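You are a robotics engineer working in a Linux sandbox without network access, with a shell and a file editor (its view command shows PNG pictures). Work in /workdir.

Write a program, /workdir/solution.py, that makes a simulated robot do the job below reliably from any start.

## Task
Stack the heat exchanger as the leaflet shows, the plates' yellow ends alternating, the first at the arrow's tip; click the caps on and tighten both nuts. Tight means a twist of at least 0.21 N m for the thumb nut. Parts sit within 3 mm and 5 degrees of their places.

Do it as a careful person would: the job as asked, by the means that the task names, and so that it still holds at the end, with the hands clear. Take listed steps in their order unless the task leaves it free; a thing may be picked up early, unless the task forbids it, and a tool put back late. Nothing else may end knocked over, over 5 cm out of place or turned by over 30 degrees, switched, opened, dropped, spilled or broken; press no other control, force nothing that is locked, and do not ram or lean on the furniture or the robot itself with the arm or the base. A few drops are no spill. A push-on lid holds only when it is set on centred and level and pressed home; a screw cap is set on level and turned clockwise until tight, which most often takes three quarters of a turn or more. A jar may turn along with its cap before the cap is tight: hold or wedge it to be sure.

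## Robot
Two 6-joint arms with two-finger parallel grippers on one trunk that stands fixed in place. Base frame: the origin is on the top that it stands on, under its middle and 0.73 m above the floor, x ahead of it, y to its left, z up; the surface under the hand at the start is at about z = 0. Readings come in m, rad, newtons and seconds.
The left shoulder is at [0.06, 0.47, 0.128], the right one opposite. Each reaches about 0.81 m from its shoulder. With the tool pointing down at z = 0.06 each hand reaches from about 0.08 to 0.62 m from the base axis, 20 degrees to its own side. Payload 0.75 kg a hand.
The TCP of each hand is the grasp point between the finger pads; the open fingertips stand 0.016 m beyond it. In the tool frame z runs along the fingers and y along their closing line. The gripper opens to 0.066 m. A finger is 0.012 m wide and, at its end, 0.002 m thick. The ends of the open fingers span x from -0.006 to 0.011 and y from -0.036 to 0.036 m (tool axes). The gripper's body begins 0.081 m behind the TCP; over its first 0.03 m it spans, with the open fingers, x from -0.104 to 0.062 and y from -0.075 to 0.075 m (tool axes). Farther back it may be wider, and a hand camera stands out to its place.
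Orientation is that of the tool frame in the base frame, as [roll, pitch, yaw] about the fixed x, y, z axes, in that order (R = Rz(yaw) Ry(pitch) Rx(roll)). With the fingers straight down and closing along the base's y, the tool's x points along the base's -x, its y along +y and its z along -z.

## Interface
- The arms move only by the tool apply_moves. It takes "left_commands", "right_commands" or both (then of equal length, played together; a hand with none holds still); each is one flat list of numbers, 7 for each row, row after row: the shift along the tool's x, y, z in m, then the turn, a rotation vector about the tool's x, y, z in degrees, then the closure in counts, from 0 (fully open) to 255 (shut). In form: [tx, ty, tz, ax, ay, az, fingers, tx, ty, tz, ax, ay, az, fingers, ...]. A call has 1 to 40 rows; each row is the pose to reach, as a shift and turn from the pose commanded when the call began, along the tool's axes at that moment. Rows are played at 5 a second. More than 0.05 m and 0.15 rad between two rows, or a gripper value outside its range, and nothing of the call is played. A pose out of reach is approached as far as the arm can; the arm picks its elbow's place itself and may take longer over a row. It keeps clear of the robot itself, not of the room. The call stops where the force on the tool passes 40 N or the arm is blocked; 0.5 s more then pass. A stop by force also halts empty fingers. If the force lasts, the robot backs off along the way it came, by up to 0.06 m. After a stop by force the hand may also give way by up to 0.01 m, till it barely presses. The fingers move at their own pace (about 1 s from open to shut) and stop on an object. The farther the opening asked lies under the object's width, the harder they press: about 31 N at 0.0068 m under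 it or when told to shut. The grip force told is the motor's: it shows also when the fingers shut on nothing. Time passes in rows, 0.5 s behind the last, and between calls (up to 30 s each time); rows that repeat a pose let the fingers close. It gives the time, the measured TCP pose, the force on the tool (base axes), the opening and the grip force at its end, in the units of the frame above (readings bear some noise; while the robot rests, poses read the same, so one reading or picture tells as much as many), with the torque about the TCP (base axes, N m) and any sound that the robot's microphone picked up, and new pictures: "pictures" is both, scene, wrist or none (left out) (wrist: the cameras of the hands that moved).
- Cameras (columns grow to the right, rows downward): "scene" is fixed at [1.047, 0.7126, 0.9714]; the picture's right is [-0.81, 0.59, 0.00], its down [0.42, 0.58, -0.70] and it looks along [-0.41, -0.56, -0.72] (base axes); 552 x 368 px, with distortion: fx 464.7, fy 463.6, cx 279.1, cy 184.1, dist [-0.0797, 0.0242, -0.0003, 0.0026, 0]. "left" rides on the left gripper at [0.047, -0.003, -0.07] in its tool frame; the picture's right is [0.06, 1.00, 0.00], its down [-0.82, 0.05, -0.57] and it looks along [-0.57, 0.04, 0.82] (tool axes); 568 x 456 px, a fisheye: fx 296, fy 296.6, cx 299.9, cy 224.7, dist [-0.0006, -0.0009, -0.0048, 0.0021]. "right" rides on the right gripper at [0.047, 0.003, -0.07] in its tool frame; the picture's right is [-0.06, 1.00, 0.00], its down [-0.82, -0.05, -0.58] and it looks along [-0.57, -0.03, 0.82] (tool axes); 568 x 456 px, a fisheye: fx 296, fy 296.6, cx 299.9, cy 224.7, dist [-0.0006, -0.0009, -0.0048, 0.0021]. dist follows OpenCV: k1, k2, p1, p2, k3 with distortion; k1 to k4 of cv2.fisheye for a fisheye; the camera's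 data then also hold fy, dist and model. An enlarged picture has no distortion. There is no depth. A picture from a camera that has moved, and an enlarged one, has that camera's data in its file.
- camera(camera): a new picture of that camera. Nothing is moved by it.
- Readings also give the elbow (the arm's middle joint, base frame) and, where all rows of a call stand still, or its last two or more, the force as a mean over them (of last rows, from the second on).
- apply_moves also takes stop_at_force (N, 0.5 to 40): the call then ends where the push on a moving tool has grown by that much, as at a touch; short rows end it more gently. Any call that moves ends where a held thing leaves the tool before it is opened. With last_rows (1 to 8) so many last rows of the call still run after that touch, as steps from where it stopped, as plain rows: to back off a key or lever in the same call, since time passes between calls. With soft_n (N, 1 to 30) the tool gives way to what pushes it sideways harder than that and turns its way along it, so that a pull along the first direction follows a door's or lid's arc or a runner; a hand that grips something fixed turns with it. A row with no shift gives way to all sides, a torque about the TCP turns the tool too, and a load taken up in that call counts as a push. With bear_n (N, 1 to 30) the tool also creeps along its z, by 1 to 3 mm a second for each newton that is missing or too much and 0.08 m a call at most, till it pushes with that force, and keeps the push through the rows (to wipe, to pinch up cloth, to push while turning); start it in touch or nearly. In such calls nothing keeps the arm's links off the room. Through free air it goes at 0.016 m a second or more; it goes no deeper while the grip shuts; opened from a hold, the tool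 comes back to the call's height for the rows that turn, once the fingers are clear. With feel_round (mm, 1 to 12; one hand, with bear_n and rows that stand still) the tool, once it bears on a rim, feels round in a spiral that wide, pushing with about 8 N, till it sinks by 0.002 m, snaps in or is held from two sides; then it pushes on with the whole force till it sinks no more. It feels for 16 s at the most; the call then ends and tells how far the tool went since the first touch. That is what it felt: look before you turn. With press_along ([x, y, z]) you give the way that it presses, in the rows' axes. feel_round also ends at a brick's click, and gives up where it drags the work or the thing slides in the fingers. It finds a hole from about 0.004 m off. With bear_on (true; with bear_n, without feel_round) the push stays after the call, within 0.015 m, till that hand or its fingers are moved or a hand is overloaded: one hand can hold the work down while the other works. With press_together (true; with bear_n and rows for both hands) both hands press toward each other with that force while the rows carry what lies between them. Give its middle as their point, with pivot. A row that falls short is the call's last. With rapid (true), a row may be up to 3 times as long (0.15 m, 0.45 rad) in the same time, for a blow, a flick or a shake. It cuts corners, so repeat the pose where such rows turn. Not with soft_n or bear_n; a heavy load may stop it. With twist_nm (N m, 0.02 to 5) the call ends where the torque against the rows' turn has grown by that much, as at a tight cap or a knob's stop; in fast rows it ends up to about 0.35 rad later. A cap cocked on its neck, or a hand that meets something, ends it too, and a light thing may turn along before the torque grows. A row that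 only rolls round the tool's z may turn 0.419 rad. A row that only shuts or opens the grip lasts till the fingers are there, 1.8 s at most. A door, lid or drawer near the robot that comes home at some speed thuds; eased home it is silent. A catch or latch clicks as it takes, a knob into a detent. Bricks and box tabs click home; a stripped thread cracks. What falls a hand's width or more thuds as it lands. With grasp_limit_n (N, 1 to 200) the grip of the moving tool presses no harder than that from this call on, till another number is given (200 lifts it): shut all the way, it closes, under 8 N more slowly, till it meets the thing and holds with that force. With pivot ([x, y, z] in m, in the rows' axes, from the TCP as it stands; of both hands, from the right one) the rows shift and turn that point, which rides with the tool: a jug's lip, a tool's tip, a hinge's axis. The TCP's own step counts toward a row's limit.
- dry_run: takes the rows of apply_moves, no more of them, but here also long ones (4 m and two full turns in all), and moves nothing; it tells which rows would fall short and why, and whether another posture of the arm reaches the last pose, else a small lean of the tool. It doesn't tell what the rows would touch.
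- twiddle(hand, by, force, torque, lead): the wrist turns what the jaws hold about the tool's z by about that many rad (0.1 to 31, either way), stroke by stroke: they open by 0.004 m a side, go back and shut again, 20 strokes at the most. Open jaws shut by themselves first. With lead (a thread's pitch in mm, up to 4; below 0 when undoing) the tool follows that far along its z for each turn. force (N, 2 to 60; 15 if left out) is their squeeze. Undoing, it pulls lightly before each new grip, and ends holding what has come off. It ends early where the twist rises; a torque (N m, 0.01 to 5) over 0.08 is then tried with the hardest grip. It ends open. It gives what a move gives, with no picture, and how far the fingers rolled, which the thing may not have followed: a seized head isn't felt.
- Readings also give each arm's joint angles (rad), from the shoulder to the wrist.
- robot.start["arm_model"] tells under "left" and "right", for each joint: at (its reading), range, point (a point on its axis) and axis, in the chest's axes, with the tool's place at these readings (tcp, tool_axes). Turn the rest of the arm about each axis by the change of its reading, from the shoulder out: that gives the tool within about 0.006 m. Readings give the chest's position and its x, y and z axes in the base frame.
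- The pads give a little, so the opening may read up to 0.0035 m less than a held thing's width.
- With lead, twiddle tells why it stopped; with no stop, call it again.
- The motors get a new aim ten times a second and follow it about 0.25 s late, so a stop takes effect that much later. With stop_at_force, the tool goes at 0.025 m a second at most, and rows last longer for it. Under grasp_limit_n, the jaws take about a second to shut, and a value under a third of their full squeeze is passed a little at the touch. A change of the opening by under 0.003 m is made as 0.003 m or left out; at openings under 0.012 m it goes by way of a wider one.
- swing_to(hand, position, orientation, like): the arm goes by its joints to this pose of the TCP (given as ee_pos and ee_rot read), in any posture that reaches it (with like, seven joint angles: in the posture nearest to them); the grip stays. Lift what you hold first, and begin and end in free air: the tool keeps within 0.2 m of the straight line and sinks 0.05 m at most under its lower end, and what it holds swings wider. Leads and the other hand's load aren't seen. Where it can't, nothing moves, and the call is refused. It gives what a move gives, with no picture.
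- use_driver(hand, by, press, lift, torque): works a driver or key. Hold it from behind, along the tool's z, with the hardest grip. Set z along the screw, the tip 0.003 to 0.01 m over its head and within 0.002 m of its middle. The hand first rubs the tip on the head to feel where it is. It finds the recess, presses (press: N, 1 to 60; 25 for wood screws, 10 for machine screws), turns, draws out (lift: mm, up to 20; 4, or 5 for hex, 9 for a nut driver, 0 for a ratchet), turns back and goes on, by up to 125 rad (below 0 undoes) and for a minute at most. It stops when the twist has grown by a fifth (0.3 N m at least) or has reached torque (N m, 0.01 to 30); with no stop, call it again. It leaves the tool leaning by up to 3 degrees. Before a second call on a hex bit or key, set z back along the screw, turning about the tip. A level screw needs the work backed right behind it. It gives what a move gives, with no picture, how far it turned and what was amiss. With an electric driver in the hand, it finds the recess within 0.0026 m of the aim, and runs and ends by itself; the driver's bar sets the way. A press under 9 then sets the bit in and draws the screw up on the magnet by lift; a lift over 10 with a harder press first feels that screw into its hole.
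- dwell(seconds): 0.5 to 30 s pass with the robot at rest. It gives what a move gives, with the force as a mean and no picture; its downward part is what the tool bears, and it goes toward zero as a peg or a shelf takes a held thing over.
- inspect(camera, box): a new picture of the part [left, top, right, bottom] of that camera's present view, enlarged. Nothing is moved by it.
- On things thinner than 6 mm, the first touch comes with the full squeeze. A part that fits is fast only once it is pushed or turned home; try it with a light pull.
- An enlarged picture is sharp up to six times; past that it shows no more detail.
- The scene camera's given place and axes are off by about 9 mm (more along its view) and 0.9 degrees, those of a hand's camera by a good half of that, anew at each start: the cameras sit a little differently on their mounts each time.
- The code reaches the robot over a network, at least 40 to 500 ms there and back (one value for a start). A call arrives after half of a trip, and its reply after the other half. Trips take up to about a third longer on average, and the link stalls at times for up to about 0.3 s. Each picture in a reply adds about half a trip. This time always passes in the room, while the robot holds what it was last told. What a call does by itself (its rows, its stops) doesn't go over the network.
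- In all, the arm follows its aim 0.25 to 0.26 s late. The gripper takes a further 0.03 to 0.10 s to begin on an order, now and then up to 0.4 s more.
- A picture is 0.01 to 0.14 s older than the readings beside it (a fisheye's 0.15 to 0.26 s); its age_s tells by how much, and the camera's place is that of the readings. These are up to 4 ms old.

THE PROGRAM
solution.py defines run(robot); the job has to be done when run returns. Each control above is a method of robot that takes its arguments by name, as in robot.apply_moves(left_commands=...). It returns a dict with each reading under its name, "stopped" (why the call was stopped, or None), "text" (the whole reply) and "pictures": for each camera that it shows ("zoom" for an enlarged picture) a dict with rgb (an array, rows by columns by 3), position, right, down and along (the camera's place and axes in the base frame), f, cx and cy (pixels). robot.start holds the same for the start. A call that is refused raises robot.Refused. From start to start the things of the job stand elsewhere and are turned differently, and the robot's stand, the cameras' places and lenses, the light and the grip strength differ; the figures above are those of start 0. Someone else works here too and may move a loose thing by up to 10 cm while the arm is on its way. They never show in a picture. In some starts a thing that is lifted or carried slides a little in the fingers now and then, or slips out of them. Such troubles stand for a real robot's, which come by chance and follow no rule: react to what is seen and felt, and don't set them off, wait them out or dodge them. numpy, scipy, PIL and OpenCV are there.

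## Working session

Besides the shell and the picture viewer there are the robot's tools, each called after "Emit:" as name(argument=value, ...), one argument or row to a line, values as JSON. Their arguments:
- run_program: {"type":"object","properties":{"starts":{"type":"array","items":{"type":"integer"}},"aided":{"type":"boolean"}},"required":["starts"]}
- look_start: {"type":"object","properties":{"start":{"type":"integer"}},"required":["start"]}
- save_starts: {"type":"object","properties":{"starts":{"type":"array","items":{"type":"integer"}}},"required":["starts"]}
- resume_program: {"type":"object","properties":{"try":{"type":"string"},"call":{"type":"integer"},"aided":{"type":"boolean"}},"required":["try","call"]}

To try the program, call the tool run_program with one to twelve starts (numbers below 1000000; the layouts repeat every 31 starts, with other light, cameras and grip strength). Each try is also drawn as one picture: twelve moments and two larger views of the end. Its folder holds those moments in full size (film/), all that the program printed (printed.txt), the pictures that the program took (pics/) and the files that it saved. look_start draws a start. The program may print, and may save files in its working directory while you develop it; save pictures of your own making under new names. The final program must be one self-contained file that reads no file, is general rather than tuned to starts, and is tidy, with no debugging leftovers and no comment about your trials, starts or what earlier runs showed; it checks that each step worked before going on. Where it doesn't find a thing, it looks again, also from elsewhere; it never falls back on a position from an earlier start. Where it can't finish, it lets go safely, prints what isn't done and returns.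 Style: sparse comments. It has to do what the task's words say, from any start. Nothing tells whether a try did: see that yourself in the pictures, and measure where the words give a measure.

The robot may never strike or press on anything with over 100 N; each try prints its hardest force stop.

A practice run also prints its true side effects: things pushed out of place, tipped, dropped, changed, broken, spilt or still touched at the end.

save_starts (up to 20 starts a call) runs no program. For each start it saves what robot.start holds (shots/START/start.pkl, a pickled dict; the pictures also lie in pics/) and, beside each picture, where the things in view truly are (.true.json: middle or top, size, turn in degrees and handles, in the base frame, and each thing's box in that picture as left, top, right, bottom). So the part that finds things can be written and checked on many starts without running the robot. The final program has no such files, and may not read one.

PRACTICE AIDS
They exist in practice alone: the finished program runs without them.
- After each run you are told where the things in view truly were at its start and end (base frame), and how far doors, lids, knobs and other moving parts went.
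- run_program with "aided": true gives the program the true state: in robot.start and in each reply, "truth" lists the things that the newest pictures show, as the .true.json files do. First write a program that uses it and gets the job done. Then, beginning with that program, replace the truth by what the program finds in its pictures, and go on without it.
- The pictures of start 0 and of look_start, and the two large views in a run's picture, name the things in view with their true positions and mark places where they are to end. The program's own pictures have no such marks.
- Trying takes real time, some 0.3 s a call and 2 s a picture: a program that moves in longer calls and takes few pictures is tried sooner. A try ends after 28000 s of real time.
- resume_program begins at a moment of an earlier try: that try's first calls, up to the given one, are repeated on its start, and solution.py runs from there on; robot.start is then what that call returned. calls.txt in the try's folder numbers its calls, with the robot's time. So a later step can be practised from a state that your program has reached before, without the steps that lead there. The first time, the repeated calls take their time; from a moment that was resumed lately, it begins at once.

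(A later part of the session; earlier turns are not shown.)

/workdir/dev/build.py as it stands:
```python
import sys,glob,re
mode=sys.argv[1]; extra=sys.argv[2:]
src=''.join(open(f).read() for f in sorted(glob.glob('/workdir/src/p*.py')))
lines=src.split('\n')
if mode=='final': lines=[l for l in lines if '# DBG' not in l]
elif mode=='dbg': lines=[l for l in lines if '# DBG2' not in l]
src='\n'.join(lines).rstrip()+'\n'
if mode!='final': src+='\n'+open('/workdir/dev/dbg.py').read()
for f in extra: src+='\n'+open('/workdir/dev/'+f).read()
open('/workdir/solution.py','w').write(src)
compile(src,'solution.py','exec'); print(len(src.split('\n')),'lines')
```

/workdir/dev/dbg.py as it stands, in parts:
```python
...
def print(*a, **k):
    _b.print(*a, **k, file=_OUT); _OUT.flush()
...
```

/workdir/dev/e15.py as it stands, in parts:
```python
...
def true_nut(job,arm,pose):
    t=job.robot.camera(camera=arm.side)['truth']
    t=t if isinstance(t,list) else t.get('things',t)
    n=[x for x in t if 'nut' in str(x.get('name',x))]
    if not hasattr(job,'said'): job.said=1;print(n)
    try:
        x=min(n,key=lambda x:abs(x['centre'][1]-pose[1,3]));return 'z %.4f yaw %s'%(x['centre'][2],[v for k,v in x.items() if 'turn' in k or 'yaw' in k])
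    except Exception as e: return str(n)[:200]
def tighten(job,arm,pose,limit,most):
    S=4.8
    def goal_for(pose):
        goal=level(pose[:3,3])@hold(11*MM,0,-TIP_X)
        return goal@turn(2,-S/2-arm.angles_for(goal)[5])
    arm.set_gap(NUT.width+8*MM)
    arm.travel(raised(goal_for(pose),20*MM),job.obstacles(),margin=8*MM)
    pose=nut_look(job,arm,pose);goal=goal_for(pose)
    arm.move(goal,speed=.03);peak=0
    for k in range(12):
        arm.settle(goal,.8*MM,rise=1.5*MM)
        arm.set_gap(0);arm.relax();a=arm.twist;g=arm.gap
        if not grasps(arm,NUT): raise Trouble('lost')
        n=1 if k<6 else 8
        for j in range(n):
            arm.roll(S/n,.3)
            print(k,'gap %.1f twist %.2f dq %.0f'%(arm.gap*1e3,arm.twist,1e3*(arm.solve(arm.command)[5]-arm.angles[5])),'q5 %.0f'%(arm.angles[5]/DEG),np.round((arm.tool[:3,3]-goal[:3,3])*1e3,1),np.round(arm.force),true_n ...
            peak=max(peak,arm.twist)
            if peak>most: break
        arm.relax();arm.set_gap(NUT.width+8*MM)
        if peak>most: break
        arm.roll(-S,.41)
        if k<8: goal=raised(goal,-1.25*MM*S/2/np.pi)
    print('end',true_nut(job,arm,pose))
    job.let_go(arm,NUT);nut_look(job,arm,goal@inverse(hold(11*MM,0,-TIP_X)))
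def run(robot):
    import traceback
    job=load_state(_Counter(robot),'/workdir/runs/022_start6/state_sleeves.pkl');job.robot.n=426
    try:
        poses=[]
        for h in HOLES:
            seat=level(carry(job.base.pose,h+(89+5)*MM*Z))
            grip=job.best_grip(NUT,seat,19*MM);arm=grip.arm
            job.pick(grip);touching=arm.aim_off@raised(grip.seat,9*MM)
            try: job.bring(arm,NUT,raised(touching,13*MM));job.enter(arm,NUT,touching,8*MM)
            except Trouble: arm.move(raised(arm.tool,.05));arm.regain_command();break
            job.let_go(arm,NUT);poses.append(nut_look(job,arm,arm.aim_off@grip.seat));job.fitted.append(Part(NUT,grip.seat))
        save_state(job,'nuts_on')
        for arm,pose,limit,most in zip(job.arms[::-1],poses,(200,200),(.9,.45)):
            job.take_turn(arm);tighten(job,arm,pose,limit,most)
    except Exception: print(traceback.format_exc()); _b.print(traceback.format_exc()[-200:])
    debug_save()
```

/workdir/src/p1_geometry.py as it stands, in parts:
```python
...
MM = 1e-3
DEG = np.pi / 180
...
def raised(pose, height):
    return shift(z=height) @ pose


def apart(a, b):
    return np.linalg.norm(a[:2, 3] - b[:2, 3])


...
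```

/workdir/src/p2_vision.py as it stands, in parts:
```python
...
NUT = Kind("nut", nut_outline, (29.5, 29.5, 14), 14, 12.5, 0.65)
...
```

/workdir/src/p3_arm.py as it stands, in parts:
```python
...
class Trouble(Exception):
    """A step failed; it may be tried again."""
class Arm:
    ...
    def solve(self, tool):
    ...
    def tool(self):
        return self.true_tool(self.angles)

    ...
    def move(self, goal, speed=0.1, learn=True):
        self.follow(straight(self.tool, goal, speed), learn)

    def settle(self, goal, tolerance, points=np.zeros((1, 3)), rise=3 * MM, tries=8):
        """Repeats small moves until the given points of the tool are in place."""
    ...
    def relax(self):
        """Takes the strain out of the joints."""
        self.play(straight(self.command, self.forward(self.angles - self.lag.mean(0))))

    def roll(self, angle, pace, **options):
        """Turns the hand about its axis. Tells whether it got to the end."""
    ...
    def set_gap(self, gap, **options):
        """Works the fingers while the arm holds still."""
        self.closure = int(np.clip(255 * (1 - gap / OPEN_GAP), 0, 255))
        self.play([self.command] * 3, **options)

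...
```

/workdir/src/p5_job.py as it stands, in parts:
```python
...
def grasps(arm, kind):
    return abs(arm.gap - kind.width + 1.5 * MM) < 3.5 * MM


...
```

```bash
cd /workdir; sed -n '/nuts_on/,$p' runs/026_start6/out.txt | cut -c1-200 | sed 's/  */ /g' | head -90
```

```text
## state nuts_on at call 463 t=872.7
nut [416.0 -41.7 118.2 y-75.0 t0.2] 0.9722222222222222
[{'name': 'thumb nut', 'centre': [0.416, -0.04, 0.113], 'size': [0.029, 0.029, 0.014], 'yaw': 83.0, 'tilt': 1, 'foot_top_z': [0.106, 0.12]}, {'name': 'thumb nut', 'centre': [0.415, 0.1, 0.111], 'size'
0 gap 27.4 twist -0.02 dq 4 q5 137 [-0.1 0.7 2.2] [2. 2. 0.] z 0.1130 yaw [83.0]
1 gap 27.2 twist 0.05 dq 8 q5 137 [-0.5 0.1 -1.6] [3. 3. 0.] z 0.1100 yaw [167.0]
2 gap 27.2 twist 0.02 dq 6 q5 137 [-0.3 1.3 -0.9] [-0. 1. -1.] z 0.1090 yaw [-105.0]
3 gap 27.6 twist 0.03 dq 4 q5 137 [-0.7 -0.3 0.6] [0. 0. 0.] z 0.1080 yaw [-18.0]
4 gap 27.7 twist 0.08 dq 3 q5 137 [-0.4 0.1 -0.3] [-3. -2. -8.] z 0.1070 yaw [69.0]
5 gap 27.9 twist 0.07 dq 6 q5 137 [-0.7 0. 0.1] [-2. -2. -1.] z 0.1060 yaw [155.0]
6 gap 27.9 twist 0.05 dq 4 q5 -103 [ 0.2 -0.6 -2.2] [-6. -8. -2.] z 0.1060 yaw [121.0]
6 gap 27.9 twist 0.05 dq 9 q5 -69 [ 0.1 -0.9 -2.3] [-2. -1. 2.] z 0.1060 yaw [87.0]
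6 gap 27.9 twist 0.07 dq 6 q5 -35 [-0.3 -0.8 -2.6] [1. 1. 2.] z 0.1060 yaw [52.0]
6 gap 27.9 twist 0.06 dq 5 q5 -0 [-0.7 -0.6 -2.7] [-2. -1. -1.] z 0.1060 yaw [18.0]
6 gap 27.9 twist 0.04 dq 4 q5 34 [-1. -0.2 -2.8] [-6. -7. -2.] z 0.1060 yaw [-16.0]
6 gap 27.9 twist 0.04 dq 3 q5 69 [-1.1 0.2 -2.7] [-4. -5. 0.] z 0.1060 yaw [-51.0]
6 gap 27.9 twist 0.04 dq 8 q5 103 [-0.8 0.7 -3. ] [3. 3. 4.] z 0.1060 yaw [-85.0]
6 gap 27.9 twist 0.03 dq 6 q5 137 [-0.4 1. -3.1] [5. 7. 4.] z 0.1050 yaw [-119.0]
7 gap 27.7 twist 0.06 dq 7 q5 -104 [-0.9 0.2 -1.2] [-2. -3. -1.] z 0.1050 yaw [-153.0]
7 gap 27.7 twist 0.03 dq 3 q5 -69 [-0.8 0.4 -1.4] [4. 5. 0.] z 0.1050 yaw [172.0]
7 gap 27.7 twist 0.03 dq 3 q5 -35 [-0.5 0.4 -1.4] [-2. -3. -0.] z 0.1050 yaw [138.0]
7 gap 27.7 twist 0.01 dq 3 q5 -0 [-0.4 0.2 -1.8] [ 2. 4. -0.] z 0.1050 yaw [103.0]
7 gap 27.7 twist 0.05 dq 9 q5 34 [-0.2 -0.1 -1.9] [-2. -3. -2.] z 0.1050 yaw [69.0]
7 gap 27.7 twist 0.07 dq 7 q5 68 [-0.2 -0.3 -2. ] [4. 4. 1.] z 0.1050 yaw [35.0]
7 gap 27.7 twist 0.09 dq 4 q5 103 [-0.4 -0.4 -1.9] [2. 2. 1.] z 0.1050 yaw [0.0]
7 gap 27.7 twist 0.12 dq 12 q5 137 [-0.7 -0.5 -2. ] [-3. -4. -1.] z 0.1050 yaw [-34.0]
8 gap 27.2 twist 0.10 dq 12 q5 -104 [ 0. -0.2 -2.1] [-1. -2. -2.] z 0.1040 yaw [-68.0]
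8 gap 27.2 twist 0.18 dq 13 q5 -70 [-0.1 -0.7 -2.2] [-2. -4. -3.] z 0.1040 yaw [-102.0]
8 gap 27.2 twist 0.14 dq 20 q5 -36 [-0.4 -0.8 -2.4] [2. 2. 7.] z 0.1040 yaw [-136.0]
8 gap 27.2 twist 0.24 dq 20 q5 -1 [-0.7 -0.7 -2.6] [1. 3. 7.] z 0.1040 yaw [-170.0]
8 gap 27.2 twist 0.26 dq 18 q5 33 [-0.9 -0.4 -2.7] [-5. -7. -7.] z 0.1040 yaw [155.0]
8 gap 27.2 twist 0.24 dq 20 q5 67 [-1.2 0.1 -2.7] [-1. -3. -3.] z 0.1040 yaw [121.0]
8 gap 27.4 twist 0.33 dq 19 q5 102 [-1.1 0.5 -2.8] [2. 3. 3.] z 0.1040 yaw [87.0]
8 gap 26.2 twist 0.28 dq 21 q5 136 [-2. 6.5 -2.4] [ -1. 3. -10.] z 0.1040 yaw [81.0]
Traceback (most recent call last):
 File "solution.py", line 1316, in run
 job.take_turn(arm);tighten(job,arm,pose,limit,most)
 ~~~~~~~^^^^^^^^^^^^^^^^^^^^^^^^^
 File "solution.py", line 1289, in tighten
 if not grasps(arm,NUT): raise Trouble('lost')
 ^^^^^^^^^^^^^^^^^^^^^
<run_path>.Trouble: lost
```

```bash
cd /workdir; python3 - <<'E'
s=open('dev/e15.py').read()
a=s.index('    arm.move(goal,speed=.03);peak=0');b=s.index("    print('end'")
s=s[:a]+'''    arm.move(goal,speed=.03);done=False;fine=0
    for k in range(12):
        arm.settle(goal,.8*MM,rise=1.5*MM)
        arm.set_gap(0);arm.relax()
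        if not grasps(arm,NUT): raise Trouble('lost')
        left=S
        while left>.05 and not done:
            step=min(left,np.clip((.25-arm.twist)/.1,.12,1.6)) if k>5 else S
            if fine: step=min(left,.12)
            left-=step;p0=arm.tool[:2,3]
            arm.roll(step,.3);walk=np.linalg.norm(arm.tool[:2,3]-p0)*1e3
            fine+=step*(fine>0 or arm.twist>.24)
            if k>5: print(k,'gap %.1f step %.2f twist %.2f dq %.0f walk %.1f'%(arm.gap*1e3,step,arm.twist,1e3*(arm.solve(arm.command)[5]-arm.angles[5]),walk),'q5 %.0f'%(arm.angles[5]/DEG),np.round((arm.tool[:3,3]-goal[:3,3])*1e3,1),np.round(arm.force),true_nut(job,arm,pose))
            done=arm.twist>most or fine>3.5 or apart(arm.tool,goal)>4*MM
        arm.relax();arm.set_gap(50*MM)
        if done: break
        arm.roll(-S,.41)
        if k<8: goal=raised(goal,-1.25*MM*S/2/np.pi)
'''+s[b:]
s=s.replace("if not hasattr(job,'said'): job.said=1;print(n)","pass").replace("(.9,.45)","(.6,.6)")
open('dev/e15.py','w').write(s)
E
python3 dev/build.py dbg e15.py
```

```text
1322 lines
```

Emit:
resume_program(
  try="022_start6",
  call=426,
  aided=true,
)

```text
start 6: the program ran to its end; ended at 1180 s after 257 calls; force stops 0; side effects: none; picture: runs/027_start6/film.png
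truly, at the start (base frame, m): chevron plate middle [0.415, -0.13, 0.023], turned 180.0 degrees; chevron plate middle [0.415, -0.213, 0.023], turned 180.0 degrees; chevron plate middle [0.415, -0.296, 0.023], turned 0.0 degrees; chevron plate middle [0.415, -0.379, 0.023], turned 180.0 degrees; chevron plate middle [0.415, 0.19, 0.023], turned 0.0 degrees; chevron plate middle [0.415, 0.273, 0.023], turned 180.0 degrees; chevron plate middle [0.415, 0.356, 0.023], turned 0.0 degrees; chevron plate middle [0.415, 0.439, 0.023], turned 0.0 degrees; chevron plate middle [0.58, -0.07, 0.023], turned 90.0 degrees; cover plate middle [0.58, 0.13, 0.033], turned 90.0 degrees; spacer sleeve middle [0.555, -0.21, 0.025], turned 90.0 degrees; spacer sleeve middle [0.555, -0.265, 0.025], turned 90.0 degrees; thumb nut middle [0.555, -0.325, 0.019], turned 90.0 degrees; thumb nut middle [0.617, -0.325, 0.019], turned 90.0 degrees; port cap middle [0.55, 0.27, 0.021], turned 90.0 degrees; port cap middle [0.55, 0.325, 0.021], turned 90.0 degrees
truly, at the end (base frame, m): chevron plate middle [0.416, 0.029, 0.047], turned -90.0 degrees; chevron plate middle [0.416, 0.03, 0.055], turned -90.0 degrees; chevron plate middle [0.415, 0.03, 0.039], turned -90.0 degrees; chevron plate middle [0.415, 0.031, 0.043], turned 90.0 degrees; chevron plate middle [0.415, 0.031, 0.059], turned 90.0 degrees; chevron plate middle [0.415, 0.03, 0.032], turned -91.0 degrees; chevron plate middle [0.415, 0.03, 0.051], turned 90.0 degrees; chevron plate middle [0.415, 0.029, 0.028], turned 90.0 degrees; chevron plate middle [0.415, 0.03, 0.035], turned 90.0 degrees; cover plate middle [0.416, 0.029, 0.073], turned 90.0 degrees; spacer sleeve middle [0.416, 0.1, 0.084], turned -165.0 degrees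; spacer sleeve middle [0.414, -0.04, 0.084], turned 30.0 degrees; thumb nut middle [0.415, -0.04, 0.104], turned 0.0 degrees; thumb nut middle [0.415, 0.1, 0.104], turned -32.0 degrees; port cap middle [0.401, -0.008, 0.08], turned -135.0 degrees; port cap middle [0.429, -0.008, 0.08], turned -120.0 degrees
```

```bash
cd /workdir; sed -n '/nuts_on/,$p' runs/027_start6/out.txt | cut -c1-200 | sed 's/  */ /g; s/gap //; s/step //; s/z 0.1//; s/0 yaw//' | head -90
```

```text
## state nuts_on at call 462 t=871.1
nut [416.0 -41.9 118.2 y-75.0 t0.2] 0.9444444444444444
6 27.7 1.60 twist 0.03 dq 8 walk 0.7 q5 -46 [-0.2 -0.4 -0.9] [4. 4. 5.] 05 [73.0]
6 27.4 1.60 twist 0.01 dq 4 walk 1.1 q5 46 [-0.9 0.4 -1.2] [4. 4. 6.] 05 [-17.0]
6 27.4 1.60 twist 0.11 dq 8 walk 0.9 q5 137 [-0.4 1.1 -1.3] [3. 3. 0.] 05 [-106.0]
7 27.4 1.60 twist 0.14 dq 11 walk 0.6 q5 -47 [-0.4 -0.3 -0.8] [-2. -2. 0.] 04 [169.0]
7 27.2 1.11 twist 0.20 dq 16 walk 0.5 q5 17 [-0.9 -0.2 -1.1] [5. 6. 5.] 04 [108.0]
7 27.2 0.49 twist 0.25 dq 20 walk 0.3 q5 44 [-1.1 -0. -1.1] [-2. -3. 1.] 04 [81.0]
7 27.2 0.12 twist 0.27 dq 21 walk 0.0 q5 51 [-1.1 -0. -1.1] [ 0. -1. 0.] 04 [74.0]
7 27.2 0.12 twist 0.26 dq 21 walk 0.1 q5 58 [-1.2 0.1 -1.1] [ 0. -1. -0.] 04 [68.0]
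7 27.2 0.12 twist 0.26 dq 19 walk 0.1 q5 65 [-1.2 0.2 -1.2] [5. 6. 7.] 04 [61.0]
7 27.2 0.12 twist 0.27 dq 21 walk 0.1 q5 72 [-1.3 0.3 -1.2] [ 3. 4. -1.] 04 [55.0]
7 27.2 0.12 twist 0.25 dq 23 walk 0.0 q5 78 [-1.3 0.3 -1.2] [-2. -2. -1.] 04 [48.0]
7 27.2 0.12 twist 0.27 dq 24 walk 0.2 q5 85 [-1.2 0.5 -1.1] [-2. -3. 1.] 04 [41.0]
7 27.2 0.12 twist 0.27 dq 21 walk 0.0 q5 92 [-1.2 0.5 -1.1] [-4. -2. 0.] 04 [34.0]
7 27.2 0.12 twist 0.31 dq 21 walk 0.1 q5 99 [-1.2 0.6 -1.1] [-4. -5. -3.] 04 [28.0]
7 27.2 0.12 twist 0.31 dq 22 walk 0.1 q5 106 [-1.1 0.6 -1.1] [5. 6. 7.] 04 [21.0]
7 27.2 0.12 twist 0.26 dq 23 walk 0.0 q5 113 [-1.1 0.7 -1.2] [6. 6. 4.] 04 [15.0]
7 27.2 0.12 twist 0.28 dq 25 walk 0.0 q5 120 [-1.1 0.7 -1.2] [-1. -2. 0.] 04 [8.0]
7 27.2 0.12 twist 0.30 dq 24 walk 0.1 q5 127 [-1. 0.6 -1.2] [-1. -2. -0.] 04 [1.0]
7 27.4 0.12 twist 0.43 dq 33 walk 0.9 q5 133 [-1.6 1.4 -1.2] [ 0. -0. -0.] 04 [-1.0]
8 27.6 0.12 twist 0.40 dq 25 walk 1.4 q5 -132 [ 0.7 0.2 -5. ] [7. 7. 5.] 04 [-1.0]
8 27.2 0.12 twist 0.14 dq 13 walk 1.4 q5 -125 [ 1.9 -0.6 -4.6] [ 1. -2. -8.] 04 [-1.0]
8 27.0 0.12 twist 0.29 dq 21 walk 1.4 q5 -118 [ 3.2 -1.2 -4.6] [ 0. -4. -8.] 04 [-1.0]
8 26.4 0.12 twist 0.24 dq 20 walk 2.1 q5 -111 [ 4.8 -2.4 -4.5] [ 5. 1. -3.] 04 [-1.0]
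end 04 [-1.0]
nut [415.4 -42.7 111.2 y-172.7 t0.1] 0.8571428571428571
nut [416.3 97.5 118.9 y-150.0 t0.3] 0.8333333333333334
6 27.2 1.60 twist 0.08 dq 6 walk 2.5 q5 -46 [-1.6 0.9 -0.3] [-6. 6. -5.] 05 [98.0]
6 27.2 1.60 twist 0.03 dq -2 walk 3.3 q5 46 [ 0.9 3. -0.7] [1. 1. 1.] 05 [7.0]
6 27.2 1.60 twist 0.03 dq 7 walk 2.6 q5 137 [ 1.9 0.6 -0.8] [ 1. 0. -6.] 05 [-84.0]
7 27.2 1.60 twist 0.06 dq 7 walk 1.6 q5 -46 [-1.5 1.1 -0.3] [-2. 2. 1.] 05 [-172.0]
7 27.2 1.60 twist 0.17 dq 11 walk 2.9 q5 45 [ 0.7 3. -0.7] [ 2. -1. -5.] 04 [99.0]
7 27.2 0.76 twist 0.16 dq 10 walk 0.6 q5 89 [ 1.1 2.6 -0.8] [ 4. -4. -1.] 04 [57.0]
7 27.2 0.84 twist 0.23 dq 14 walk 1.7 q5 137 [ 1.5 0.9 -0.6] [ 2. 0. -4.] 04 [10.0]
8 23.8 1.60 twist 0.25 dq 23 walk 5.1 q5 -47 [-5.4 1. 0.8] [-6. 6. 7.] 05 [-32.0]
end 04 [-32.0]
nut [415.8 99.0 112.2 y89.6 t0.3] 0.6949152542372882
```

```bash
cd /workdir && ls src dev runs && wc -l src/*.py && cat src/p1_geometry.py
```

```text
dev:
a2.py
a3.py
a4.py
a5.py
a6.py
a7.py
build.py
dbg.py
e1.py
e10.py
e11.py
e12.py
e13.py
e14.py
e15.py
e2.py
e3.py
e4.py
e5.py
e6.py
e7.py
e8.py
e9.py
explib.py
kin.py
load.py
mk.sh
mont.py
t1.py
t2.py
t3.py
t4.py
t5.py
t6.py
t7.py
t8.py
vis0.py
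vis1.py

runs:
002_start1
004_start0
005_start3
006_start0
007_start0
007_start5
008_start0
008_start5
008_start9
009_start17
010_start0
011_start0
011_start16
011_start21
011_start6
012_start0
013_start0
014_start0
015_start0
016_start3
017_start3
018_start0
018_start3
018_start5
018_start6
019_start3
019_start5
019_start6
020_start6
021_start6
022_start6
023_start6
024_start6
025_start6
026_start6
027_start6

src:
p1_geometry.py
p2_vision.py
p3_arm.py
p4_calib.py
p5_job.py
  174 src/p1_geometry.py
  366 src/p2_vision.py
  258 src/p3_arm.py
   79 src/p4_calib.py
  349 src/p5_job.py
 1226 total
"""Assembles the plate heat exchanger: plates, cover, port caps, sleeves and thumb nuts.

The hand cameras find the parts and calibrate the arms. Poses are 4x4 matrices in the base
frame. A part's origin is the middle of its top; its x points to the yellow end or arrow tip.
"""
import itertools

import cv2
import numpy as np
from scipy.optimize import least_squares, linear_sum_assignment
from scipy.spatial import ConvexHull, cKDTree
from scipy.spatial.transform import Rotation

MM = 1e-3
DEG = np.pi / 180
X, Y, Z = np.eye(3)


# ---------------------------------------------------------------- geometry

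def frame(rotation=np.eye(3), position=(0, 0, 0)):
    pose = np.eye(4)
    pose[:3, :3], pose[:3, 3] = rotation, position
    return pose


def shift(x=0.0, y=0.0, z=0.0):
    return frame(position=(x, y, z))


def turn(axis, angle):
    pose = np.eye(4)
    i, j = (axis + 1) % 3, (axis + 2) % 3
    pose[i, i] = pose[j, j] = np.cos(angle)
    pose[j, i] = np.sin(angle)
    pose[i, j] = -pose[j, i]
    return pose


def inverse(pose):
    return frame(pose[:3, :3].T, -pose[:3, :3].T @ pose[:3, 3])


def carry(pose, points):
    return np.asarray(points) @ pose[:3, :3].T + pose[:3, 3]


def nudge(step):
    """Pose from a shift and a rotation vector."""
    return frame(cv2.Rodrigues(np.array(step[3:], float))[0], step[:3])


def difference(a, b):
    """Shift and rotation vector from pose a to pose b, in a's axes."""
    step = inverse(a) @ b
    return np.r_[step[:3, 3], Rotation.from_matrix(step[:3, :3]).as_rotvec()]


def wrap(angle):
    return (angle + np.pi) % (2 * np.pi) - np.pi


def yaw_of(pose):
    return np.arctan2(pose[1, 0], pose[0, 0])


def tilt_of(pose):
    return np.arccos(np.clip(pose[2, 2], -1, 1))


def level(position, yaw=0.0):
    return shift(*position) @ turn(2, yaw)


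def raised(pose, height):
    return shift(z=height) @ pose


def apart(a, b):
    return np.linalg.norm(a[:2, 3] - b[:2, 3])


def groups(poses, radius):
    """Lists of the indices of poses that lie together."""
    left, found = list(range(len(poses))), []
    while left:
        near = max(([j for j in left if apart(poses[i], poses[j]) < radius] for i in left), key=len)
        found.append(near)
        left = [i for i in left if i not in near]
    return found


def consensus(poses):
    """The level pose in the middle of several sightings."""
    yaws = np.array([yaw_of(pose) for pose in poses])
    yaw = yaws[np.abs(wrap(yaws[:, None] - yaws)).sum(1).argmin()]
    return level(np.median([pose[:3, 3] for pose in poses], axis=0), yaw)


def hand_pose(position, heading, lean=0.0, roll=0.0):
    """Fingers down, camera behind; lean tips the wrist toward the heading."""
    return level(position, heading) @ turn(1, lean) @ turn(0, roll) @ turn(1, np.pi)


class Solid:
    """Convex body given by its corners."""

    def __init__(self, corners):
        self.corners = np.array(corners, float)
        self.planes = np.unique(ConvexHull(self.corners).equations.round(7), axis=0)

    def cloud(self, pitch):
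        """Points on its edges and diagonals, about a pitch apart."""
        points = np.vstack([self.corners] + [np.linspace(a, b, int(np.linalg.norm(b - a) / pitch) + 2)
                                             for a, b in itertools.combinations(self.corners, 2)])
        return points[np.unique((points / (0.7 * pitch)).round(), axis=0, return_index=True)[1]]

    def distance(self, points):
        return (points @ self.planes[:, :3].T + self.planes[:, 3]).max(-1)

    def hides(self, eye, points, margin):
        start = self.planes[:, :3] @ eye + self.planes[:, 3] - margin
        rate = (points - eye) @ self.planes[:, :3].T
        with np.errstate(divide="ignore", invalid="ignore"):
            cross = -start / rate
        enter = np.where(rate < 0, cross, 0).max(-1)
        leave = np.where(rate >= 0, cross, 1).min(-1)
        return np.maximum(enter, 0) < np.minimum(leave, 1)


def block(xs, ys, zs):
    return Solid(np.array(list(itertools.product(xs, ys, zs))) * MM)


def drum(radius, low, high, centre=(0, 0, 0)):
    angles = np.arange(12) * np.pi / 6
    return Solid(np.add(centre, [(radius * np.cos(a), radius * np.sin(a), z) for a in angles for z in (low, high)]))


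# The hand in tool axes. A finger's y counts from the inner face of its tip.
TIP_X, TIP_Z, TIP_HALF = 4 * MM, 16 * MM, 5 * MM
FINGER = Solid(np.array([(x, y, z) for xs, ys, z in (((-1, 9), (0, 2), 16), ((-13, 21), (2, 22), -30),
                                                     ((-25, 35), (3, 26), -52), ((-18, 26), (3, 26), -81))
                         for x in xs for y in ys]) * MM)
HAND_BODY = (block((-20, 26), (-75, 75), (-200, -81)), block((-106, 0), (-40, 40), (-150, -82)),
             block((20, 69), (-14, 14), (-92, -66)))
OPEN_GAP = 66 * MM


def finger_frames(gap):
    return shift(y=-gap / 2) @ np.diag([1.0, -1, 1, 1]), shift(y=gap / 2)


def hand_clearance(tool, gap, points):
    """Least distance between the hand and a cloud of points."""
    local = carry(inverse(tool), points)
    local = local[np.abs(local).max(1) < 0.16]
    if not len(local):
        return 1.0
    folded = np.c_[local[:, 0], np.abs(local[:, 1]) - gap / 2, local[:, 2]]
    return min(solid.distance(cloud).min() for solid, cloud in
               [(FINGER, folded)] + [(body, local) for body in HAND_BODY])


def hand_cloud(gap):
    fingers = [carry(side, FINGER.cloud(15 * MM)) for side in finger_frames(gap)]
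    return np.vstack(fingers + [body.cloud(25 * MM) for body in HAND_BODY])


def headroom(body, obstacles, berth):
    """How far one cloud of points lies above those of another that are within the berth sideways."""
    near = cKDTree(body[:, :2]).sparse_distance_matrix(cKDTree(obstacles[:, :2]), berth, output_type="ndarray")
    return (body[near["i"], 2] - obstacles[near["j"], 2]).min(initial=1.0)
```

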